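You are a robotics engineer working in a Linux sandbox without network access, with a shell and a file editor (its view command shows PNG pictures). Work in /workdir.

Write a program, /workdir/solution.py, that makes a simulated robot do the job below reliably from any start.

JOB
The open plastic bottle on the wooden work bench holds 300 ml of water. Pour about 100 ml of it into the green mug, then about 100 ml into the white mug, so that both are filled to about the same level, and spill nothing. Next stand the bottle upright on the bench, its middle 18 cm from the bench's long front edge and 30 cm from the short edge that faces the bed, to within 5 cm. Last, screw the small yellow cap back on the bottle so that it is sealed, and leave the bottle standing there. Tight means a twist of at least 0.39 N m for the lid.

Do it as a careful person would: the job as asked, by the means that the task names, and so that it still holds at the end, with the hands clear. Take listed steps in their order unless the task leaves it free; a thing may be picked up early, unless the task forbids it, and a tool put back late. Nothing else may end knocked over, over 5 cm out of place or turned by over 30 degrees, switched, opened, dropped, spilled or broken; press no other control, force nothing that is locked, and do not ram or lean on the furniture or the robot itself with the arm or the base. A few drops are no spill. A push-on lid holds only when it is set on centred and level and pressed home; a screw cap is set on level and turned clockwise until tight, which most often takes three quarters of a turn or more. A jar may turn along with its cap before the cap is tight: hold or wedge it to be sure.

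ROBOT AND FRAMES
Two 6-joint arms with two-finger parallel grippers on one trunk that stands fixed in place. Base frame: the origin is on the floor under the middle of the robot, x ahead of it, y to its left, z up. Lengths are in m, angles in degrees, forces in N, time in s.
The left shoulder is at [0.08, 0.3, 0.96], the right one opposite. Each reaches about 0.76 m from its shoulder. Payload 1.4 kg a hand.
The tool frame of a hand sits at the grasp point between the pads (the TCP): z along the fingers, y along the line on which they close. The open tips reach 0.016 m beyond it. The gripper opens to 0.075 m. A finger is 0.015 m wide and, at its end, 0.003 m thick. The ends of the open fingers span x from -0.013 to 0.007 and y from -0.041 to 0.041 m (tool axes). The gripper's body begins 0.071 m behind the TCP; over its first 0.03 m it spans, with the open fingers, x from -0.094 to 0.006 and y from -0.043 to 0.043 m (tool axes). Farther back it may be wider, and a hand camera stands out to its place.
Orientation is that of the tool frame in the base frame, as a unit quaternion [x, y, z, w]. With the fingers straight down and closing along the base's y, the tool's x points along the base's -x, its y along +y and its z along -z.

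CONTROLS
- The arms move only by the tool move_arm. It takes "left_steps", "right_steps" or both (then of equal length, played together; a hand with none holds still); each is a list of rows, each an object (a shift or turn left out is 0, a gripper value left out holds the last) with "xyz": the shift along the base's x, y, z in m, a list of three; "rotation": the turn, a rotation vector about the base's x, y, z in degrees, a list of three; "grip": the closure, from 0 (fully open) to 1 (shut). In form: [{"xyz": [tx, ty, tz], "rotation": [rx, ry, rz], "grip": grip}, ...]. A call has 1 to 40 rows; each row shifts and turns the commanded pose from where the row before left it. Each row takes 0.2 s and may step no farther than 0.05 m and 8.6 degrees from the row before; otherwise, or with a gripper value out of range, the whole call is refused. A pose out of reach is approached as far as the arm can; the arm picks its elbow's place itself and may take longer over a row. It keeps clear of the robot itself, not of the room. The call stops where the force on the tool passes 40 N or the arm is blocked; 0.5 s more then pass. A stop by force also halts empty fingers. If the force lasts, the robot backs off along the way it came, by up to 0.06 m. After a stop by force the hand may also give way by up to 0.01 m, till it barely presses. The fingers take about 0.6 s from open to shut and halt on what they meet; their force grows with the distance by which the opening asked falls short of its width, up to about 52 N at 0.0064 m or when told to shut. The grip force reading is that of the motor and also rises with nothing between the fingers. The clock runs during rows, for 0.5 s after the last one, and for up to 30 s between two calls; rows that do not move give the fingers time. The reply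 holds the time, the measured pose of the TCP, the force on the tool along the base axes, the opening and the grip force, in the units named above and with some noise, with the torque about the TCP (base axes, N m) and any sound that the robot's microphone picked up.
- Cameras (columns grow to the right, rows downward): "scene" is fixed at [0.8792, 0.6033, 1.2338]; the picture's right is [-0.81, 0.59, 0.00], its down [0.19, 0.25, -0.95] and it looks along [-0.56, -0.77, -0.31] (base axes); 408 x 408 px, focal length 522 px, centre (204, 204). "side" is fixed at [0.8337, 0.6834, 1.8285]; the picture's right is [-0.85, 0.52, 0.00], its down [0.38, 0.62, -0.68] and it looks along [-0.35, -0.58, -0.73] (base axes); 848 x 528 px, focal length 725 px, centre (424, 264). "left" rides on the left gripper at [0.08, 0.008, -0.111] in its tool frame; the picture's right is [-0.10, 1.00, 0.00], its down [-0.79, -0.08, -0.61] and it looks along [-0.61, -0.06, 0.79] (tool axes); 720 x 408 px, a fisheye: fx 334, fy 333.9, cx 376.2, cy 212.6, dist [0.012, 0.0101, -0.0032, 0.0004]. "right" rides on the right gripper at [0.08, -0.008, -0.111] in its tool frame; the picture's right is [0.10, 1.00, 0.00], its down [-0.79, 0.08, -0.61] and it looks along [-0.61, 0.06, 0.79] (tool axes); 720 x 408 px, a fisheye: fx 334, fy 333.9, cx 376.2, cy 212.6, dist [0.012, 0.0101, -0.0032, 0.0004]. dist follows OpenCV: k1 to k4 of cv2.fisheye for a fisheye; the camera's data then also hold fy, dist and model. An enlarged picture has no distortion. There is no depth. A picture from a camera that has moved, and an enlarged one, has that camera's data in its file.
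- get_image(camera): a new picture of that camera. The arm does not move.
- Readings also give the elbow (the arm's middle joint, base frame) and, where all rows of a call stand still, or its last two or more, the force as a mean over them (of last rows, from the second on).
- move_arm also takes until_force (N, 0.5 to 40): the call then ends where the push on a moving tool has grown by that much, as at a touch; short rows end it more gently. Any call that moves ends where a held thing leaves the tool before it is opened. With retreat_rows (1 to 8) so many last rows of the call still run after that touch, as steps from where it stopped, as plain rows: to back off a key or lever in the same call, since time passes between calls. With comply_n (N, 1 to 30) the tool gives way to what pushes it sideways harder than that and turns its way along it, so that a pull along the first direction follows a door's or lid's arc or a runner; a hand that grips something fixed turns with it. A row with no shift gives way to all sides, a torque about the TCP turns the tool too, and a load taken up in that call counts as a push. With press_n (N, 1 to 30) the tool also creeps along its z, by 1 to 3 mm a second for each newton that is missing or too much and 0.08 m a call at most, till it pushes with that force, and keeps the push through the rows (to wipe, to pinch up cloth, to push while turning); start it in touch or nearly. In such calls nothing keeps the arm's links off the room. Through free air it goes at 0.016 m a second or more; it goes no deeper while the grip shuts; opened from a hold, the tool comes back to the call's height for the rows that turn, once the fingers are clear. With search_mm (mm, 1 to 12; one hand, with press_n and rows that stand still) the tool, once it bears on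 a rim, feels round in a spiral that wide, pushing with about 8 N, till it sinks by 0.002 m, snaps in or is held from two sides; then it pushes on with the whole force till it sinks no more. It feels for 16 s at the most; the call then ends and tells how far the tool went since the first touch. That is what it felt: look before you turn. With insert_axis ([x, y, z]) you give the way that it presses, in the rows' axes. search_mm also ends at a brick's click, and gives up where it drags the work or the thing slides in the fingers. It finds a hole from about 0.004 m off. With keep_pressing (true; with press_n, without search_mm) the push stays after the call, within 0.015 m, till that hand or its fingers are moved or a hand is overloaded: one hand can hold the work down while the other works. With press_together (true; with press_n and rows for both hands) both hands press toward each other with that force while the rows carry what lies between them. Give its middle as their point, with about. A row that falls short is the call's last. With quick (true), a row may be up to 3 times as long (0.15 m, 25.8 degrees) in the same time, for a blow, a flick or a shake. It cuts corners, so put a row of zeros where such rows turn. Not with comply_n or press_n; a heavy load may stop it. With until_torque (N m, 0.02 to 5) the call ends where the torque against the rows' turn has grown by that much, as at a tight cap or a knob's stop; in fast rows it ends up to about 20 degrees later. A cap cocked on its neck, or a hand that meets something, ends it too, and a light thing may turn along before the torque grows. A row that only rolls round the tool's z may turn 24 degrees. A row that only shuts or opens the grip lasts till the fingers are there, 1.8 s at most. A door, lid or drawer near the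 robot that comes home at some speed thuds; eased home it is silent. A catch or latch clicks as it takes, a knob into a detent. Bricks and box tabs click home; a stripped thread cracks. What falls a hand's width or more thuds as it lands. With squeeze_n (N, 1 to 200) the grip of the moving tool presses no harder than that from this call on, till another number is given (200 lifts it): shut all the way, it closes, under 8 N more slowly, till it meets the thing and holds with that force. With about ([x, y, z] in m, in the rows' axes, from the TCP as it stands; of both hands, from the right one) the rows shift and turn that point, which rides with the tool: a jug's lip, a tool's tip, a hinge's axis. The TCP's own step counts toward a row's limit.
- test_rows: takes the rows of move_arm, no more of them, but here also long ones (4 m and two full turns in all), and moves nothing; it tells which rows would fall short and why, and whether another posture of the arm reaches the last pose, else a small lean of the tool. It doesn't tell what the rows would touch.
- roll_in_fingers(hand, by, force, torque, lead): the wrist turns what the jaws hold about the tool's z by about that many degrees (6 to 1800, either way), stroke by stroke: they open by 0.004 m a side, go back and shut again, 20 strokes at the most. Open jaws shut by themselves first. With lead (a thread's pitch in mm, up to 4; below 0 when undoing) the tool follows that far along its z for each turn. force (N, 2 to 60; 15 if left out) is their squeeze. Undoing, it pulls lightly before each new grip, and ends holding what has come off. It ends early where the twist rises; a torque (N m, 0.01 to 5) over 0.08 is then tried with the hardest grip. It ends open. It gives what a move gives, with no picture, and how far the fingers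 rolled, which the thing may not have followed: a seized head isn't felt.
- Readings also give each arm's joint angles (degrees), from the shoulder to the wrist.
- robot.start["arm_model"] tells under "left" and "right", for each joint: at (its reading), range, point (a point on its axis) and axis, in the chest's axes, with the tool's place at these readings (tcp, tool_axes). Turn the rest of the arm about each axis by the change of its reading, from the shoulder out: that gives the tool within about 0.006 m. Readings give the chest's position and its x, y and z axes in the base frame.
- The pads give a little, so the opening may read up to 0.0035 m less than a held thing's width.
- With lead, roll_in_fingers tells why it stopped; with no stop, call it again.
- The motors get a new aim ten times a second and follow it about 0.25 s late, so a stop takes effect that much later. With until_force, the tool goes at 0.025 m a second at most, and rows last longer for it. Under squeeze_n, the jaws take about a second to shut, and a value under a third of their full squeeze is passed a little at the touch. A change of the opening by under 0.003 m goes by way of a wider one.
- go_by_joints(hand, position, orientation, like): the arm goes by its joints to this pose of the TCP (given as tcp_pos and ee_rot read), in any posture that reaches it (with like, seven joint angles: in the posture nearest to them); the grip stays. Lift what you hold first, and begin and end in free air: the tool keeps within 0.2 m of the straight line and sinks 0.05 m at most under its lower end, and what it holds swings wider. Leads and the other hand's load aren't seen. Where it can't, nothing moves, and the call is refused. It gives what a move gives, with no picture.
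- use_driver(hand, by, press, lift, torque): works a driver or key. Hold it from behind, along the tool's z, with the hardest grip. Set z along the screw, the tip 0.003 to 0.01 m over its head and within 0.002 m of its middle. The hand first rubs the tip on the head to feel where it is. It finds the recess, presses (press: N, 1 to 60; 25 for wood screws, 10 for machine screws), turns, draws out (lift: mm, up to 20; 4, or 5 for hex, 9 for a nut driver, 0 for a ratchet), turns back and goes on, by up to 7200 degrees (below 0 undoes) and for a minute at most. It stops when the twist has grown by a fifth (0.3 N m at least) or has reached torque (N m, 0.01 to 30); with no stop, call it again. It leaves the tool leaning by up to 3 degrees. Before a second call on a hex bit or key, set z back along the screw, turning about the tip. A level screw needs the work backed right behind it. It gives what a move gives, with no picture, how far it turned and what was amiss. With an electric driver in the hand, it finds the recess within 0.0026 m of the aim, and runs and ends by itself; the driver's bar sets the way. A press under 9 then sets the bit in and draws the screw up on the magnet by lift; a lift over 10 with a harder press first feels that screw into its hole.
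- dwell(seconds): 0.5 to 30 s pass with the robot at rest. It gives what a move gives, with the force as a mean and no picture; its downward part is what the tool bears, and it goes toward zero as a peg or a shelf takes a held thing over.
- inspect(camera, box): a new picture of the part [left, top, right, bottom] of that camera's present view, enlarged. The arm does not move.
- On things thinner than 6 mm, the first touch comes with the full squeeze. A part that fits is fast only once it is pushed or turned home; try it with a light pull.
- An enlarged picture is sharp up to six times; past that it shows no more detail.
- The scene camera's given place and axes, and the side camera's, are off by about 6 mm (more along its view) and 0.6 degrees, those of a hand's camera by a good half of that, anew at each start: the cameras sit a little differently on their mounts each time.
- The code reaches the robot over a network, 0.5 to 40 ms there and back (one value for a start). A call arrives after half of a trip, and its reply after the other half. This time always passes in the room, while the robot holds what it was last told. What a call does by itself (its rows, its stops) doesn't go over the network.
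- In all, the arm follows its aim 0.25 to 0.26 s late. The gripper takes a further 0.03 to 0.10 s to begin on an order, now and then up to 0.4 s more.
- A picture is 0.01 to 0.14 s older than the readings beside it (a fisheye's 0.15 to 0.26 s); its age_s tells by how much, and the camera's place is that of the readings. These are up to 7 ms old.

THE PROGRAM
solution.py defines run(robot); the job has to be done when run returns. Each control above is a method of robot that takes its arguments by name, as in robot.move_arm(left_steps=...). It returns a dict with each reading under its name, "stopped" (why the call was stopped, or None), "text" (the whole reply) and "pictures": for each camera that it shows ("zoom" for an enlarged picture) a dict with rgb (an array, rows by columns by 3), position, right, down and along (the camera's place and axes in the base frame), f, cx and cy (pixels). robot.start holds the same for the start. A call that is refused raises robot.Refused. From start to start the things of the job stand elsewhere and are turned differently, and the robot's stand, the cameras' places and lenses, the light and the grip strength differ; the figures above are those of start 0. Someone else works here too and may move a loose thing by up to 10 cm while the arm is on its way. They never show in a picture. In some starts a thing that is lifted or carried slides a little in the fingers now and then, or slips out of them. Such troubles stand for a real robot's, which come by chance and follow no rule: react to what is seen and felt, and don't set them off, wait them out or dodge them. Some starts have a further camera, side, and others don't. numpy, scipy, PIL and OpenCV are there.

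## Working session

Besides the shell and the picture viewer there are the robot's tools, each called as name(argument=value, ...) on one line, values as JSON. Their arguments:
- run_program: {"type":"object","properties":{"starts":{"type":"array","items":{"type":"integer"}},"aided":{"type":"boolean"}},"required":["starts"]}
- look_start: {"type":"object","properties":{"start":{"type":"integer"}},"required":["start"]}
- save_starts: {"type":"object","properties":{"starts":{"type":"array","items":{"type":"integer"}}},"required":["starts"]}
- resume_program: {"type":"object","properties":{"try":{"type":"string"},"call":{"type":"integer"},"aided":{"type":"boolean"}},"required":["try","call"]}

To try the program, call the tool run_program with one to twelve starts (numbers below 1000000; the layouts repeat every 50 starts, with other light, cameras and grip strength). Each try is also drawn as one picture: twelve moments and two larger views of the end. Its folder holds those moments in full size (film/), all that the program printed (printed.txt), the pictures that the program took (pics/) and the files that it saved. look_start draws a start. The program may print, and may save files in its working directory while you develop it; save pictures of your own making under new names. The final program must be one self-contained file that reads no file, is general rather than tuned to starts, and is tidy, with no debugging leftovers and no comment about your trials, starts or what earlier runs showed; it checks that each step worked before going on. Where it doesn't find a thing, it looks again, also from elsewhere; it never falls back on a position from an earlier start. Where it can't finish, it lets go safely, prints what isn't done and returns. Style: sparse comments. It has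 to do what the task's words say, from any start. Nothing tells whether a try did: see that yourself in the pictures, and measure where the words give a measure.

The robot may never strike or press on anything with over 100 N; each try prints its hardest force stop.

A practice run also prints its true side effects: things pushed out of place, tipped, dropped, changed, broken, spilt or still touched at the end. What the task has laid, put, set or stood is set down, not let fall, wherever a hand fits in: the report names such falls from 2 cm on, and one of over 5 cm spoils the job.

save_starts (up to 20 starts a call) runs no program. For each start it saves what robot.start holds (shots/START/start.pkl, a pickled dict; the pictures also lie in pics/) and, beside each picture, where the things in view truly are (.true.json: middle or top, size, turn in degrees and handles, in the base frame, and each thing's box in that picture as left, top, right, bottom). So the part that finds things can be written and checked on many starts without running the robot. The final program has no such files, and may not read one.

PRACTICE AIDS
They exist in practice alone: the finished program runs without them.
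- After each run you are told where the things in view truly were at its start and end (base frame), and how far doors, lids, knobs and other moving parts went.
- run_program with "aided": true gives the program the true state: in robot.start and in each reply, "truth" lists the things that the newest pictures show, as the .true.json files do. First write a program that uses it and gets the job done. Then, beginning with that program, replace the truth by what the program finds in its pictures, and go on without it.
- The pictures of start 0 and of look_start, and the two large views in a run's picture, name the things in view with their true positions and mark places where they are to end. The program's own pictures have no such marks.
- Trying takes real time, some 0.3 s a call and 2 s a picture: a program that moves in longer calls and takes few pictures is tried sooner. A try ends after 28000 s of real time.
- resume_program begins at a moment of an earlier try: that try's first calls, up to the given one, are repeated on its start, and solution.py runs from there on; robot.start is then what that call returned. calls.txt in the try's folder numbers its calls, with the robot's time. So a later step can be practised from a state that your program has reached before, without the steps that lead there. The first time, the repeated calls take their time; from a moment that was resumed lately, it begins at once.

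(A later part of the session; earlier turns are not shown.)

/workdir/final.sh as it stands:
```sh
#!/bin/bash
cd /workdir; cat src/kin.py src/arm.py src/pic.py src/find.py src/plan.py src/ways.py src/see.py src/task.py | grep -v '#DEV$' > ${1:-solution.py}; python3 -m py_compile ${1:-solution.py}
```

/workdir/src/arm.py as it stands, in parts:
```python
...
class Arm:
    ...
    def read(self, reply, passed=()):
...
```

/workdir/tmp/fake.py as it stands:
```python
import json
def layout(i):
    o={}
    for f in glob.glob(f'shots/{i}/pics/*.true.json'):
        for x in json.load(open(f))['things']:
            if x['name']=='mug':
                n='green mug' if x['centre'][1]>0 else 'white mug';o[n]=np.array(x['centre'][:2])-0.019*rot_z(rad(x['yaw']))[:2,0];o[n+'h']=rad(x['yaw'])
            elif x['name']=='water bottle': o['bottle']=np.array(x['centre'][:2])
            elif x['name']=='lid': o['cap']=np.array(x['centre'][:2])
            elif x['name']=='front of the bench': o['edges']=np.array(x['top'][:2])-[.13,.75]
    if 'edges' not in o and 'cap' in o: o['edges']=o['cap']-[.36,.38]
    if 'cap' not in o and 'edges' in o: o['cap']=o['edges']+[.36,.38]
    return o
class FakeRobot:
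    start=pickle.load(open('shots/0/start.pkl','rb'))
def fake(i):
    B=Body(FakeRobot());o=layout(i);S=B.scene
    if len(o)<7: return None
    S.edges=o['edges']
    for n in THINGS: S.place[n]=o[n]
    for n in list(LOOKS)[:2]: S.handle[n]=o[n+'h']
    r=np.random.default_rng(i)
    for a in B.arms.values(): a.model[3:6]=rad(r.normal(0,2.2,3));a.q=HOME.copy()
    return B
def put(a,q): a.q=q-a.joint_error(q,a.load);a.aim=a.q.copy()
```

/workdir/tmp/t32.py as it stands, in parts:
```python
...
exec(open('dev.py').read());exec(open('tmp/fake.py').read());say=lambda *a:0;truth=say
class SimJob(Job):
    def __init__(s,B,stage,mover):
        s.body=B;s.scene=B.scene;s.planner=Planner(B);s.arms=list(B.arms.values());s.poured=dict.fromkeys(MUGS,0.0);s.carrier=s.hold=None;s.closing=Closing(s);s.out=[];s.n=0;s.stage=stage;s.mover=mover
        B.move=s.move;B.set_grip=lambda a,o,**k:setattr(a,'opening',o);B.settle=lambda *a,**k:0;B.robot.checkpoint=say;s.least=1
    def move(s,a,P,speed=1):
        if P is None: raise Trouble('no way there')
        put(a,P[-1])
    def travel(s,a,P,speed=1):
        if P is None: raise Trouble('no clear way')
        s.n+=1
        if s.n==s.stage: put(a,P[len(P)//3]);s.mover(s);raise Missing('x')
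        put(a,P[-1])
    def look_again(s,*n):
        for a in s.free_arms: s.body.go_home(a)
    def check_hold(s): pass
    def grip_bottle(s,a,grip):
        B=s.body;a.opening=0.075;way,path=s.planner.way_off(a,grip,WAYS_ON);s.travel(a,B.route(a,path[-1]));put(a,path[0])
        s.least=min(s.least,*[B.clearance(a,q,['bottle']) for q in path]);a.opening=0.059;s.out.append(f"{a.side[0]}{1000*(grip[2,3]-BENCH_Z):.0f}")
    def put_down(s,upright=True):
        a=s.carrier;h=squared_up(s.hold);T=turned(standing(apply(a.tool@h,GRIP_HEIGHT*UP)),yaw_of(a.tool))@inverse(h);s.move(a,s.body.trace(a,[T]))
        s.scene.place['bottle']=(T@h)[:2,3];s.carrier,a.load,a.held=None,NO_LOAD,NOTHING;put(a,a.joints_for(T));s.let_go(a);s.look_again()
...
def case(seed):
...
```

```bash
cd /workdir && cat src/ways.py
```

```text
GRIP_HEIGHT = 0.092
MOUTH_RADIUS = 0.012
# Balls (height, radius) that cover the bottle.
BOTTLE_BALLS = np.array([(27, 37), (60, 35), (93, 35), (122, 34), (145, 27), (165, 21), (182, 16), (198, 17)]) / 1000
# Ways of an open hand onto and off the bottle, each as places (back, up) from the grip outward.
WAYS_ON = [[(0.045, 0), (0.085, 0.02)], [(0.035, 0.035), (0.085, 0.05)]]
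WAYS_OFF = [*WAYS_ON, [(0.03, 0.05), (0.07, 0.08)], [(0.03, 0.16)], [(0, 0.16)]]
POUR_TILTS = np.radians([90, 70, 80, 55, 0, 20, 40, 95])


def moved(T, shift):
    return pose(T[:3, :3], T[:3, 3] + shift)


def yaw_of(T):
    return math.atan2(-T[0, 1], T[1, 1])


def dip_of(T):
    return -math.asin(T[2, 2])


def turned(T, yaw):
    return T @ pose(rot_z(yaw), 0 * UP)


def bottle_hold(dip, height):
    """The bottle's pose in the tool frame of a hand that grips it from the side."""
    return inverse(pose(heading(0, dip), [0.024 - 0.055 * dip, 0, height]))


CARRYING = [bottle_hold(0.28, GRIP_HEIGHT), bottle_hold(0.4, GRIP_HEIGHT)]
STEADYING = [bottle_hold(0.4, 0.072), *CARRYING]


def cap_grip(foot, yaw, dip):
    """Tool pose with the fingers' lowest corners beside the cap, just above its lower edge."""
    R = heading(yaw, dip)
    return pose(R, foot + rot_z(yaw) @ [0.001, 0, 0.002] - R @ FINGER_CORNER)


def backed_off(T, distance, height=0.0):
    return moved(T, rot_z(yaw_of(T)) @ [-distance, 0, height])


def squared_up(hold):
    """A held thing's pose in the tool frame, turned about its own axis so that x follows the fingers."""
    z = hold[:3, 2]
    y = unit(np.cross(z, UP))
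    return pose(np.c_[np.cross(y, z), y, z], hold[:3, 3])


def bottle_balls(hold):
    return np.c_[apply(hold, BOTTLE_BALLS[:, :1] * UP), BOTTLE_BALLS[:, 1]]


def best_first(options):
    return [choice for _, choice in sorted(options, key=lambda option: -option[0])]


def first(choices, complaint):
    if not len(choices):
        raise Trouble(complaint)
    return choices[0]


class PourWay:
    """How the bottle tips toward a mug, its lip just over the rim: which way, and with the hand on which side."""

    def __init__(self, mug, azimuth, spin):
        self.mug, self.azimuth, self.spin = mug, azimuth, spin

    def bottle(self, tilt):
        lip, waist = np.array([MOUTH_RADIUS, 0, BOTTLE_HEIGHT]), GRIP_HEIGHT * UP
        x = -0.012 - (rot_y(max(tilt, math.radians(55))) @ (lip - waist) + rot_y(tilt) @ waist)[0]
        height = MUG_HEIGHT + 0.016 + 0.04 * max(math.cos(tilt), 0)
        z = max(height - (rot_y(tilt) @ lip)[2], 0.02 + BOTTLE_RADIUS * math.sin(tilt))
        return turned(standing(self.mug), self.azimuth) @ pose(rot_y(tilt) @ rot_z(self.spin), [x, 0, z])


class Planner:
    """Chooses grips, ways and viewpoints that are in reach and clear."""

    def __init__(self, body):
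        self.body, self.scene = body, body.scene

    def room(self, arm, poses, ignore, opening, least, other_joints=None):
        """Joint reserve and gap along some poses, or None where one of them is out of reach or blocked."""
        path, reserve, gap = [], math.pi, 1.0
        ignore = [*ignore, "other arm"] if other_joints is None else ignore
        for T in poses:
            path.append(arm.joints_for(T))
            reserve = min(reserve, self.body.reserve(arm, path[-1]))
            if reserve < JOINT_RESERVE + 0.03:
                return None
        for joints in path:
            gap = min(gap, self.body.clearance(arm, joints, ignore, opening, other_joints))
            if gap < least:
                return None
        return reserve, gap

    def bottle_grips(self, arm, xy, holds):
        options = []
        for turn in np.radians(np.arange(-90, 91, 10)):
            for rank, hold in enumerate(holds):
                T = turned(standing(xy), arm.bearing(xy) + turn) @ inverse(hold)
                ways = [[T, raised(T, 0.03)] + [backed_off(T, *place) for place in way] for way in WAYS_ON]
                rooms = [self.room(arm, poses, ["bottle", "load"], 0.075, 0.006) for poses in ways]
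                merits = [min(reserve, 0.25) + 10 * min(gap, 0.03) for reserve, gap in filter(None, rooms)]
                if merits:
                    options.append((max(merits) - 0.05 * abs(turn) - 0.1 * rank, T))
        return best_first(options)

    def way_off(self, arm, grip, ways):
        """The lowest of some ways off the bottle that leaves room to spare, and its path."""
        options = []
        for rank, way in enumerate(ways):
            path = self.body.trace(arm, straight(grip, *[backed_off(grip, *place) for place in way]))
            if path:
                gap = min(self.body.clearance(arm, joints, ["bottle", "bench"]) for joints in path)
                options.append((min(gap, 0.02) - 0.003 * rank, (way, path)))
        return first(best_first(options), f"the {arm.side} hand has no way to or from the bottle")

    def cap_grips(self, arm, other_joints=None):
        foot, options = standing(self.scene.place["cap"])[:3, 3], []
        for dip in np.radians(np.arange(36, 52, 2)):
            for turn in np.radians(np.arange(-60, 61, 4)):
                T = cap_grip(foot, arm.bearing(foot) + turn, dip)
                room = self.room(arm, [T, backed_off(T, 0.01, 0.05)], ["cap", "bench"], 0.055, 0.005, other_joints)
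                if room:
                    merit = min(room[0], 0.25) + 15 * min(room[1], 0.025) - abs(dip - 0.72) - 0.05 * abs(turn)
                    options.append((merit, T))
        return best_first(options)

    def cap_pulls(self):
        """Ways to draw the cap nearer with a flat hand's fingertip on it: arm, first and last pose, the best first."""
        top, options = apply(standing(self.scene.place["cap"]), (CAP_HEIGHT + 0.002) * UP), []
        for arm in self.body.arms.values():
            pull = rot_z(arm.bearing(top)) @ [-0.045, 0, 0]
            for turn, dip, roll in np.radians(box_corners(range(-40, 41, 5), (27, 33, 39), (-90, 90))):
                R = heading(arm.bearing(top) + turn, dip) @ rot_z(roll)
                T = pose(R, top - R @ [0.002, 0, 0.015])
                room = self.room(arm, [T, raised(T, 0.04), moved(T, pull)], ["cap", "bench"], 0.0, 0.005)
                if room:
                    merit = min(room[0], 0.25) + 15 * min(room[1], 0.025) + 0.1 * dip
                    options.append((merit, (arm, T, moved(T, pull))))
        return best_first(options)

    def stroke(self, arm, xy, dip, holder_joints):
        """The widest range of yaws, highest first, over which a hand can turn a cap on the bottle."""
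        foot = apply(standing(xy), (BOTTLE_HEIGHT - 0.01) * UP)
        yaws = arm.bearing(foot) + np.radians(np.arange(80, -81, -5))
        free = []
        for yaw in yaws:
            path = [arm.joints_for(raised(cap_grip(foot, yaw, dip), height)) for height in (0.0, 0.05)]
            free.append(min(self.body.reserve(arm, q) for q in path) > 0.2 and
                        self.body.clearance(arm, path[0], ["bottle", "cap", "load"], 0.05, holder_joints) > 0.002)
        runs, count = ndimage.label(free)
        return yaws[runs == 1 + np.bincount(runs)[1:].argmax()] if count else yaws[:0]

    def holding_grips(self, arm, xy, dip):
        """Tool poses round the standing bottle that leave the other hand a stroke at the cap, each with its yaws."""
        for T in self.bottle_grips(arm, xy, STEADYING):
            yaws = self.stroke(self.body.other(arm), xy, dip, arm.joints_for(T))
            if len(yaws) > 4:
                yield T, yaws

    def capping(self, xy):
        """Ways to close the bottle at xy, the best first: the cap's arm, its grips, and the other's on the bottle."""
        options = []
        for arm in self.body.arms.values():
            holder, grips = self.body.other(arm), self.cap_grips(arm)
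            for rank, (T, yaws) in enumerate(self.holding_grips(holder, xy, dip_of(grips[0])) if grips else []):
                free = self.cap_grips(arm, holder.joints_for(T))
                if free:
                    options.append((min(len(yaws), 13) + 0.3 * min(len(free), 20) - 0.2 * rank, (arm, free, T)))
                    if len(yaws) >= 13:
                        break
        return best_first(options)

    def over_bench(self, xy):
        return (rot_z(-self.scene.yaw)[:2, :2] @ xy - self.scene.edges).min() > 0.04

    def is_free(self, xy):
        front, end = rot_z(-self.scene.yaw)[:2, :2] @ xy - self.scene.edges
        axis = apply(standing(xy), [0.01 * UP, 0.06 * UP])
        gaps = [gap.min() for name, gap in self.body.gaps_to_things(axis).items() if name != "bottle"]
        return self.over_bench(xy) and front < (0.27 if end > 0.44 else 0.39) and min(gaps) > BOTTLE_RADIUS + 0.012

    def resting_place(self, near, holds):
        """The nearest free place at which each of some arms can have its hold on the bottle."""
        places = near + grid((-0.3, 0.31), (-0.3, 0.31), 0.03)
        for xy in sorted(places, key=lambda xy: np.linalg.norm(xy - near)):
            if self.is_free(xy) and all(len(self.bottle_grips(arm, xy, [hold])) > 2 for arm, hold in holds):
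                return xy
        raise Trouble("there is no free place for the bottle")

    def final_place(self, goal):
        """The place at or next to the goal that leaves both hands the most room for the cap."""
        options, known = [], dict(self.scene.place)
        for shift in sorted(grid((-0.036, 0.037), (-0.036, 0.037), 0.012), key=np.linalg.norm):
            xy = self.scene.place["bottle"] = goal + shift
            if np.linalg.norm(shift) < 0.037 and self.is_free(xy):
                count = max([len(way[1]) for way in self.capping(xy)] + [0]) if "cap" in known else 8
                options.append((min(count, 6) + 10 * (count > 0) - 200 * np.linalg.norm(shift), xy))
                if count >= 4:
                    break
        self.scene.place = known
        return first(best_first(options), "the bottle's place is not free")

    def pour_ways(self, arm, name, hold):
        """Ways to pour into a mug, with merits that favour the bottle over the bench and on the mug's inner side."""
        options, held, mug = [], arm.held, self.scene.place[name]
        arm.held = bottle_balls(hold)
        for azimuth in np.radians(np.arange(0, 360, 10)):
            for spin in np.radians([-90, -75, -60, -45, 45, 60, 75, 90]):
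                way = PourWay(mug, azimuth, spin)
                room = self.room(arm, (way.bottle(t) @ inverse(hold) for t in POUR_TILTS), ["bottle"], 0.062, 0.007)
                if room:
                    xy = way.bottle(0)[:2, 3]
                    handy = 0.25 * self.over_bench(xy) + 0.07 * unit(xy - mug) @ unit(self.scene.goal - mug)
                    options.append((min(room[0], 0.25) + 20 * room[1] + handy, way))
        arm.held = held
        return options

    def pourings(self, arm, name, hold):
        """Ways to pour into a mug while the other arm looks into it: merit, then arm, way and the other's posture."""
        watcher, mug = self.body.other(arm), standing(self.scene.place[name])
        ways, options = self.pour_ways(arm, name, hold), []
        views = self.views(watcher, apply(mug, 0.08 * UP), (44, 75), (0.17, 0.5)) if ways else []
        walls = [wall[seen] for _, eye in views for wall, seen in [inner_wall(mug, eye, 0.024, 12)]]
        for merit, way in ways:
            busy = [arm.joints_for(way.bottle(tilt) @ inverse(hold)) for tilt in POUR_TILTS]
            balls = np.r_[np.c_[arm_balls(arm, busy[0], 0.062, False)], bottle_balls(way.bottle(POUR_TILTS[0]))]
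            counts = [in_sight(eye, wall, balls + [0, 0, 0, 0.004]).sum() for (_, eye), wall in zip(views, walls)]
            rated = [(0.06 * min(count, 9) + 0.3 * (0.5 - np.linalg.norm(eye - mug[:3, 3])), joints)
                     for count, (joints, eye) in zip(counts, views) if count >= 3]
            for worth, joints in sorted(rated, key=lambda view: -view[0]):
                if all(self.body.clearance(watcher, joints, ["bottle"], other_joints=q) > 0.02 for q in busy):
                    options.append((merit + worth, (arm, way, joints)))
                    break
        return options

    def carry(self, arm, goals):
        """A clear path to one of some poses that keeps the hand level, as low and direct as may be."""
        start = arm.tool
        options = [(lift, shift, rank) for lift in (0.0, 0.03, 0.06, 0.1, 0.14) for rank in range(len(goals))
                   for shift in grid((-0.15, 0.21), (-0.15, 0.16), 0.05)]
        options.sort(key=lambda option: 4 * option[0] + np.linalg.norm(option[1]) + 0.04 * option[2])
        for lift, shift, rank in options:
            goal = goals[rank]
            level = max(min(start[2, 3], goal[2, 3]) + lift, start[2, 3], goal[2, 3])
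            vias = [raised(T, level - T[2, 3]) for T in (start, moved(blend(start, goal, 2)[0], [*shift, 0]), goal)]
            path = self.body.trace(arm, straight(start, *vias, goal)) if self.over_bench(vias[1][:2, 3]) else None
            if path and self.body.is_clear(arm, path, 0.016):
                return path
        return None

    def views(self, arm, target, elevations, distances, count=5000):
        """Some postures in reach that show the target clear of the fingers, each with its camera's place."""
        found = []
        low = [math.radians(elevations[0]), distances[0], -2.2, -math.pi, -0.7, 0.1]
        high = [math.radians(elevations[1]), distances[1], 2.2, math.pi, 0.7, 0.38]
        for elevation, distance, turn, roll, aside, above in np.random.default_rng(0).uniform(low, high, (count, 6)):
            look = rot_z(arm.bearing(target) + turn) @ rot_y(elevation)
            eye = target - distance * look[:, 0]
            camera = look @ rot_x(roll) @ rot_z(aside) @ rot_y(-above) @ np.array([[0.0, 0, 1], [1, 0, 0], [0, 1, 0]])
            joints = arm.joints_for(pose(camera, eye) @ inverse(arm.mount))
            if self.body.reserve(arm, joints) > 0.08:
                found.append((joints, eye))
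        return found

    def fresh_view(self, arm, xy, earlier):
        """A clear posture that shows a place on the bench from a side that the earlier pictures do not."""
        target = apply(standing(xy), 0.05 * UP)
        balls = np.c_[arm_balls(self.body.other(arm), self.body.other(arm).joints)]
        options = [(min(np.linalg.norm(unit(eye - target) - unit(picture.eye - target)) for picture in earlier), joints)
                   for joints, eye in self.views(arm, target, (35, 65), (0.28, 0.48), 1500)
                   if self.body.clearance(arm, joints) > 0.03 and in_sight(eye, target, balls)
                   and arm_balls(arm, joints)[0][:, 2].min() > BENCH_Z + BOTTLE_HEIGHT + 0.035]
        return (best_first(options) + [HOME])[0]
```

```bash
cd /workdir && sed -i "s/^class SimJob(Job):/FakeRobot.log=[]\nclass SimJob(Job):/" tmp/t32.py && (timeout 560 python3 tmp/t32.py 0 2 400 > tmp/mc0.txt 2>&1 & timeout 560 python3 tmp/t32.py 1 2 400 > tmp/mc1.txt 2>&1; wait); wc -l tmp/mc?.txt; head -5 tmp/mc0.txt; grep -hv '\[\]' tmp/mc?.txt | head -40
```

```text
  50 tmp/mc0.txt
  52 tmp/mc1.txt
 102 total
0 ok r92 P <white mug g20> l92 P r72 gap25 [] 12s
2 ok r92 P P l72 <green mug g18> l72 gap11 [] 11s
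4 ok r92 P P <white mug g23> r72 gap29 [] 7s
6 ok l92 P <white mug g24> r92 P r72 gap29 [] 6s
8 ok r92 P <green mug g31> P r72 gap22 [] 6s
29 FAIL r92 <green mug g17> P P gap27 ['no pull.'] 11s
89 FAIL <white mug g6> l92 P P gap22 ["the bottle's place is not free."] 7s
```

```bash
cd /workdir && cat > tmp/t33.py <<'EOF'
import sys
seeds=[int(x) for x in sys.argv[1:]];sys.argv=sys.argv[:1]
__name__='x';exec(open('tmp/t32.py').read())
for s in seeds:
    job=case(s);S=job.scene
    print({k:v.round(3) for k,v in S.place.items()},{k:round(deg(v)) for k,v in S.handle.items()},S.goal,S.edges, layout(s%50))
EOF
python3 tmp/t33.py 29 89; cat src/plan.py
```

```text
29 FAIL r92 <green mug g17> P P gap27 ['no pull.'] 12s
{'green mug': array([0.568, 0.11 ]), 'white mug': array([ 0.536, -0.262]), 'cap': array([0.69, 0.03]), 'bottle': array([ 0.51, -0.05])} {'green mug': -9, 'white mug': -36} [ 0.51 -0.05] [ 0.33 -0.35] {'bottle': array([ 0.556, -0.117]), 'green mug': array([0.5  , 0.099]), 'green mugh': np.float64(-0.15707963267948966), 'white mug': array([ 0.536, -0.262]), 'white mugh': np.float64(-0.6283185307179586), 'edges': array([ 0.33, -0.35]), 'cap': array([0.69, 0.03])}
89 FAIL <white mug g6> l92 P P gap22 ["the bottle's place is not free."] 7s
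{'green mug': array([0.439, 0.276]), 'white mug': array([0.366, 0.013]), 'cap': array([0.59, 0.13])} {'green mug': -41, 'white mug': 14} [0.41 0.05] [ 0.23 -0.25] {'bottle': array([0.485, 0.096]), 'green mug': array([0.439, 0.276]), 'green mugh': np.float64(-0.7155849933176751), 'white mug': array([ 0.406, -0.06 ]), 'white mugh': np.float64(0.24434609527920614), 'edges': array([ 0.23, -0.25]), 'cap': array([0.59, 0.13])}


HOME = np.radians([0, -10, -3, 80, 0, 0])
FINGER_CORNER = np.array([0.007, 0.0, 0.016])
JOINT_RESERVE = math.radians(2.5)
POSE_SCALE = np.repeat([0.06, 1.0], 3)


class Trouble(Exception):
    pass


class Slipped(Trouble):
    pass


class Blocked(Trouble):
    pass


class Missing(Trouble):
    def __init__(self, name):
        super().__init__(f"the {name} does not show where it was")
        self.name = name


def hand_balls(opening):
    """Balls (x, y, z, radius) in the tool frame that cover a gripper and its camera."""
    half = opening / 2
    finger = [(0.003, 0.0015, 0.012, 0.005), (-0.002, 0.003, 0.0, 0.01), (-0.004, 0.006, -0.02, 0.012),
              (-0.025, 0.007, -0.022, 0.012), (-0.004, 0.01, -0.04, 0.012), (-0.045, 0.011, -0.04, 0.012)]
    finger += [(x, 0.014, -0.059, 0.015) for x in (-0.004, -0.03, -0.055, -0.08)]
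    return np.array([(x, s * (half + y), z, r) for x, y, z, r in finger for s in (-1, 1)]
                    + [(x, y, -0.077, 0.015) for x in (-0.084, -0.044, -0.004) for y in (-0.033, 0.033)]
                    + [(-0.076, 0, -0.09, 0.022)] + [(-0.044, 0, z, 0.033) for z in (-0.11, -0.14, -0.175)]
                    + [(x, 0, -0.122, 0.011) for x in (0.0, 0.02, 0.04, 0.06)] + [(0.086, 0, -0.121, 0.021)])


def arm_balls(arm, joints, opening=None, carried=True):
    tool, points, axes = chain(arm.side, joints)
    local = np.r_[hand_balls(arm.opening if opening is None else opening), arm.held[:len(arm.held) * carried]]
    links = np.r_[np.linspace(points[2], points[3], 5), [points[4] + 0.06 * axes[4], points[3] + 0.04 * axes[4]]]
    centres = np.r_[apply(tool, local[:, :3]), links] + arm.model[12:]
    return centres, np.r_[local[:, 3], [0.044] * len(links)]


def gap_to_box(points, low, high):
    out = np.maximum(np.array(low) - points, points - np.array(high))
    return np.linalg.norm(out.clip(0), axis=1) + out.max(1).clip(None, 0)


def gap_to_post(points, xy, radius, height):
    flat = np.c_[np.linalg.norm(points[:, :2] - xy, axis=1), points[:, 2]]
    return gap_to_box(flat, (-1, 0), (radius, BENCH_Z + height))


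def gap_to_trunk(points):
    chest = gap_to_box(points, (-1.0, -0.45, 0.0), (0.16, 0.45, 0.92))
    return np.minimum(chest, gap_to_post(points, (0.0, 0.0), 0.05, 2.0))


def blend(A, B, count):
    change = pose_difference(B, A)
    return [shifted(A, change * t) for t in np.linspace(0, 1, count + 1)[1:]]


def straight(*poses):
    """Poses about 1.5 cm or 5 degrees apart along straight lines through the given ones."""
    out = [poses[0]]
    for A, B in zip(poses, poses[1:]):
        change = pose_difference(B, A)
        out += blend(A, B, 1 + int(max(np.linalg.norm(change[:3]) / 0.09, np.linalg.norm(change[3:]) / 0.015)))
    return out


def raised(T, height):
    return pose(T[:3, :3], T[:3, 3] + height * UP)


def is_bent(joints):
    """Whether the elbow is bent enough for small corrections to take effect."""
    return joints is not None and joints[2] > math.radians(-55)


class Body:
    """Moves the arms along paths of true joint angles and takes the hand cameras' pictures."""

    def __init__(self, robot):
        self.robot = robot
        self.arms = {side: Arm(side, robot.start) for side in SIDES}
        self.scene = Scene(self.arms)
        self.reply = robot.start
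        self.wariness = 0.0

    def other(self, arm):
        return self.arms[OTHER[arm.side]]

    def send(self, aims, grip=None, **options):
        """Play motor angles, one row each."""
        count = len(next(iter(aims.values())))
        for begin in range(0, count, 40):
            rows = {}
            for arm, angles in aims.items():
                poses = [forward(arm.side, q) for q in [arm.aim, *angles[begin:begin + 40]]]
                steps = [pose_difference(B, A) for A, B in zip(poses, poses[1:])]
                rows[arm.side + "_steps"] = [{"xyz": s[3:].tolist(), "rotation": np.degrees(s[:3]).tolist(),
                                              **({} if grip is None else {"grip": float(grip)})} for s in steps]
            try:
                self.reply = self.robot.move_arm(**rows, **options)
            except self.robot.Refused as refusal:
                raise Trouble(f"a move was refused: {refusal}") from refusal
            stopped, short = self.reply["stopped"], re.search(r"out of reach\D*(\d+)", self.reply["text"])
            end = begin + (max(int(short[1]), 1) if short else 40)
            for arm in self.arms.values():
                played = aims[arm][begin:end] if arm in aims and not stopped else []
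                lag = arm.aim - arm.q
                arm.read(self.reply, played)
                if arm in aims:
                    arm.aim = arm.q.copy() if stopped else np.array(played[-1])
                    arm.was_stopped |= bool(stopped or short)
                arm.wind_up = np.clip(arm.wind_up + arm.aim - arm.q - lag, -JOINT_FRICTION, JOINT_FRICTION)
            self.robot.note(aim={a: self.arms[a].aim for a in SIDES}, tool={a: self.arms[a].tool for a in SIDES})  #DEV
            if stopped:
                raise Blocked(f"a move was stopped: {stopped}")
            if short:
                self.wariness += 0.004
                raise Trouble("a move fell short")

    def follow(self, paths, speed=1.0):
        """Ease along paths of true joint angles, both arms together if both have one."""
        tracks = {}
        for arm, path in paths.items():
            angles = np.array([arm.aim] + [arm.motor_angles(q) for q in path])
            effort = (np.abs(np.diff(angles, axis=0)) @ [1.5, 1.2, 1.0, 0.8, 0.8, 0.8]) / (0.1 * speed)
            tracks[arm] = angles, np.r_[0, np.cumsum(effort + 1e-9)]
        count = max(1, int(0.6 * max(effort[-1] for _, effort in tracks.values())))
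        while True:
            pace = np.minimum(np.minimum(np.arange(count), np.arange(count)[::-1]) + 1, 3)
            share = np.cumsum(pace) / pace.sum()
            aims = {arm: np.array([np.interp(share * effort[-1], effort, column) for column in angles.T]).T
                    for arm, (angles, effort) in tracks.items()}
            poses = [[forward(arm.side, q) for q in [arm.aim, *angles]] for arm, angles in aims.items()]
            steps = np.array([pose_difference(B, A) for line in poses for A, B in zip(line, line[1:])])
            excess = (np.linalg.norm(steps.reshape(-1, 2, 3), axis=2) / [0.145, 0.045]).max() / speed
            if excess <= 1:
                return self.send(aims)
            count = math.ceil(count * excess)

    def move(self, arm, path, speed=1.0):
        if path is None:
            raise Trouble(f"the {arm.side} arm has no way there")
        self.follow({arm: path}, speed)

    def settle(self, arm, tool, within=0.001, tries=6):
        """Correct the command until the soft joints have truly brought the tool to its pose."""
        wanted = arm.joints_for(tool)
        for _ in range(tries * is_bent(wanted)):
            miss = pose_difference(tool, arm.tool) * POSE_SCALE
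            if np.linalg.norm(miss.reshape(2, 3), axis=1).max() < within:
                return
            T, points, axes = chain(arm.side, arm.joints)
            J = np.c_[axes, np.cross(axes, T[:3, 3] - points)].T * POSE_SCALE[:, None]
            step = np.linalg.solve(J.T @ J + np.diag((6 * JOINT_FRICTION) ** 2), J.T @ miss)
            step += 0.6 * ramp(np.abs(step), 0.001, 0.004) * (np.sign(step) * JOINT_FRICTION - arm.wind_up)
            nominal = arm.motor_angles(wanted)
            self.send({arm: [np.clip(arm.aim + np.clip(step, -0.03, 0.03), nominal - 0.09, nominal + 0.09)]})

    def line(self, arm, tool, speed=0.3, within=0.0015):
        self.move(arm, self.trace(arm, straight(arm.tool, tool)[1:]), speed)
        self.settle(arm, tool, within)

    def descend(self, arm, tool):
        """Come down to a pose in steps that each make up for what the joints' friction has held back."""
        self.move(arm, self.trace(arm, straight(arm.tool, raised(tool, 0.025), raised(tool, 0.014))[1:]), 0.2)
        lag = 0.0
        for asked, height in ((0.014, 0.005), (0.005, 0.0)):
            lag += arm.tool[2, 3] - tool[2, 3] - asked
            self.move(arm, self.trace(arm, [raised(tool, height - lag)]), 0.15)

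    def play(self, arm, poses):
        path = self.trace(arm, poses)
        if path is None:
            raise Trouble(f"the {arm.side} arm has no way there")
        self.send({arm: [arm.motor_angles(q) for q in path]})

    def relax(self, arm):
        self.move(arm, [arm.joints], 0.3)

    @contextmanager
    def pressing(self, arm, newtons):
        """Within this, moves aim so far past their poses that the soft joints press the fingertips down."""
        arm.load = (-newtons / 9.81, FINGER_CORNER)
        try:
            yield
        finally:
            arm.load = NO_LOAD

    def set_grip(self, arm, opening, **options):
        self.send({arm: [arm.aim] * 2}, float(np.clip(1 - opening / 0.075, 0, 1)), **options)

    def wait(self, seconds):
        self.reply = self.robot.dwell(seconds=seconds)
        for arm in self.arms.values():
            arm.read(self.reply)

    def picture(self, arm):
        reply = self.robot.get_image(camera=arm.side)
        note_state(self)  #DEV
        return Picture(reply["pictures"][arm.side], arm, self.other(arm))

    def close_up(self, arm, point, radius):
        lens = Picture(arm.lens, arm, self.other(arm))
        lens.T = arm.tool @ arm.mount
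        rows, cols = lens.rgb.shape[:2]
        distance = np.linalg.norm(point - lens.eye)
        half = min(radius * lens.focal[0] / distance, rows / 2 - 1)
        centre = np.clip(lens.project(point), half, [cols - half, rows - half])
        reply = self.robot.inspect(camera=arm.side, box=np.r_[centre - half, centre + half].round().tolist())
        note_state(self, depth=distance + 0.3 * radius, point=point, radius=radius)  #DEV
        return Picture(reply["pictures"]["zoom"], arm, self.other(arm), distance + 0.3 * radius)

    def steady_close_up(self, arm, point, radius):
        self.wait(0.5)
        return self.close_up(arm, point, radius)

    def gap_to_thing(self, centres, name, xy):
        if name == "bottle":
            neck = gap_to_post(centres, xy, 0.019, BOTTLE_HEIGHT + 0.004)
            return np.minimum(neck, gap_to_post(centres, xy, BOTTLE_RADIUS, 0.16))
        if name == "cap":
            return gap_to_post(centres, xy, CAP_RADIUS, CAP_HEIGHT)
        if name not in self.scene.handle:
            return gap_to_post(centres, xy, 0.078, MUG_HEIGHT)
        handle = xy + 0.058 * rot_z(self.scene.handle[name])[:2, 0]
        return np.minimum(gap_to_post(centres, xy, MUG_RADIUS, MUG_HEIGHT), gap_to_post(centres, handle, 0.02, 0.085))

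    def gaps_to_things(self, centres):
        gaps = {name: self.gap_to_thing(centres, name, xy) for name, xy in self.scene.place.items()}
        for name, xy in self.scene.glimpsed.items():
            gaps[f"glimpsed {name}"] = self.gap_to_thing(centres, name, xy)
        return gaps

    def clearance(self, arm, joints, ignore=(), opening=None, other_joints=None):
        """Smallest gap between an arm, with what it holds, and everything else."""
        scene, other = self.scene, self.other(arm)
        centres, radii = arm_balls(arm, joints, opening, "load" not in ignore)
        local = (centres - scene.on_bench(0, 0)) @ rot_z(scene.yaw)
        gaps = {"bench": local[:, 2] + 0.01,
                "drawers": gap_to_box(local, (0.45, 0.0, 0.0), (1.0, 0.34, 0.21)),
                "back of the bench": gap_to_box(local, (0.56, -1.0, 0.0), (1.0, 2.0, 2.0)),
                "trunk": gap_to_trunk(centres), **self.gaps_to_things(centres)}
        if gaps["trunk"].min() < 0.1:
            # The robot guards its trunk by where the motors read the arm to be.
            as_read = arm_balls(arm, joints - arm.model[:6], opening, "load" not in ignore)[0] - arm.model[12:]
            gaps["trunk as read"] = gap_to_trunk(as_read) - self.wariness
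        if "other arm" not in ignore:
            other_joints = other.q + other.model[:6] if other_joints is None else other_joints
            theirs, sizes = arm_balls(other, other_joints, carried="load" not in ignore)
            apart = np.linalg.norm(centres[:, None] - theirs, axis=2) - sizes
            gaps["other arm"] = apart.min(1) - 0.01 - self.wariness
        return min(float((gap - radii).min()) for name, gap in gaps.items() if name not in ignore)

    def reserve(self, arm, joints):
        return -math.pi if joints is None else joint_margin(joints - arm.model[:6])

    def trace(self, arm, poses):
        path = []
        for T in poses:
            path.append(arm.joints_for(T))
            if self.reserve(arm, path[-1]) < (JOINT_RESERVE if len(path) > 3 else 0):
                return None
        return path

    def is_clear(self, arm, path, gap=0.02, ignore=()):
        """Whether a path keeps the gap, or near its ends at least the gap that they have."""
        ends = [self.clearance(arm, q, ignore) - 0.004 for q in (path[0], path[-1])]
        for k, q in enumerate(path):
            needed = min(gap, ends[0] + 0.002 * k, ends[1] + 0.002 * (len(path) - 1 - k))
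            if self.clearance(arm, q, ignore) < needed:
                return False
        return True

    def route(self, arm, goal):
        if goal is None:
            raise Trouble(f"the {arm.side} arm does not reach there")
        start = arm.joints
        lifts = [[q] + [j for j in (arm.joints_for(raised(arm.tool_at(q), h)) for h in (0.06, 0.12, 0.2))
                        if self.reserve(arm, j) > JOINT_RESERVE] for q in (start, goal)]
        options = [[a, b] for a in lifts[0] for b in lifts[1]]
        options += [[a, HOME, b] for a, b in options]
        chance = np.random.default_rng(0)
        for k in range(300):
            via = (start + goal) / 2 + chance.normal(0, 0.15 + k / 500, 6)
            if self.reserve(arm, via) > JOINT_RESERVE:
                options.append([lifts[0][k % len(lifts[0])], via, lifts[1][k // 4 % len(lifts[1])]])
        options = [np.array([start, *vias, goal]) for vias in options]
        for corners in sorted(options, key=lambda c: np.linalg.norm(np.diff(c, axis=0), axis=1).sum()):
            path = [start] + [q for a, b in zip(corners, corners[1:])
                              for q in np.linspace(a, b, 1 + math.ceil(np.abs(b - a).max() / 0.05))[1:]]
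            if self.is_clear(arm, path):
                return path
        raise Trouble(f"the {arm.side} arm has no clear way")

    def go(self, arm, goal):
        if goal is None or np.abs(arm.joints - goal).max() > 0.03:
            self.move(arm, self.route(arm, goal)[1:])

    def go_home(self, arm):
        self.go(arm, HOME)
        if arm.was_stopped:
            arm.aim, arm.was_stopped = arm.q.copy(), False
```

```bash
cd /workdir && cp solution.py tmp/solution_028.py && ./final.sh tmp/final.py; python3 tmp/lint.py; ./final.sh && cp -r src tmp/src_031 && diff tmp/solution_028.py solution.py; wc -l solution.py; (nohup python3 tmp/t32.py 102 1 420 > tmp/mc0.txt 2>&1 &) ; echo started
```

```text
unused top ['run']
Arm unused [] set()
Picture unused [] set()
Scene unused [] set()
Trouble unused [] set()
Slipped unused [] set()
Blocked unused [] set()
Missing unused [] set()
Body unused [] set()
PourWay unused [] set()
Planner unused [] set()
Gauge unused [] set()
Job unused [] set()
Pour unused [] set()
Closing unused [] set()
add unused set() undefined {'slots', 'g', 'H'} shadows set()
over_neck unused set() undefined {'yaw', 'bottle', 'self'} shadows set()
2021 lines; docstrings 83 comments 9 long 0
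1058,1060c1058,1060
< # Ways for an open hand to come off the bottle, each a list of places (back, up); the first two also lead onto it.
< WAYS_OFF = [[(0.045, 0), (0.085, 0.02)], [(0.035, 0.035), (0.085, 0.05)],
<             [(0.03, 0.05), (0.07, 0.08)], [(0.03, 0.16)], [(0, 0.16)]]
---
> # Ways of an open hand onto and off the bottle, each as places (back, up) from the grip outward.
> WAYS_ON = [[(0.045, 0), (0.085, 0.02)], [(0.035, 0.035), (0.085, 0.05)]]
> WAYS_OFF = [*WAYS_ON, [(0.03, 0.05), (0.07, 0.08)], [(0.03, 0.16)], [(0, 0.16)]]
1160,1163c1160,1164
<                 poses = [T, raised(T, 0.03)] + [backed_off(T, *place) for place in WAYS_OFF[0]]
<                 room = self.room(arm, poses, ["bottle", "load"], 0.075, 0.006)
<                 if room:
<                     options.append((min(room[0], 0.25) + 10 * min(room[1], 0.03) - 0.05 * abs(turn) - 0.1 * rank, T))
---
>                 ways = [[T, raised(T, 0.03)] + [backed_off(T, *place) for place in way] for way in WAYS_ON]
>                 rooms = [self.room(arm, poses, ["bottle", "load"], 0.075, 0.006) for poses in ways]
>                 merits = [min(reserve, 0.25) + 10 * min(gap, 0.03) for reserve, gap in filter(None, rooms)]
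>                 if merits:
>                     options.append((max(merits) - 0.05 * abs(turn) - 0.1 * rank, T))
1545c1546
<         way, path = self.planner.way_off(arm, grip, WAYS_OFF[:2])
---
>         way, path = self.planner.way_off(arm, grip, WAYS_ON)
2020 solution.py
started
```

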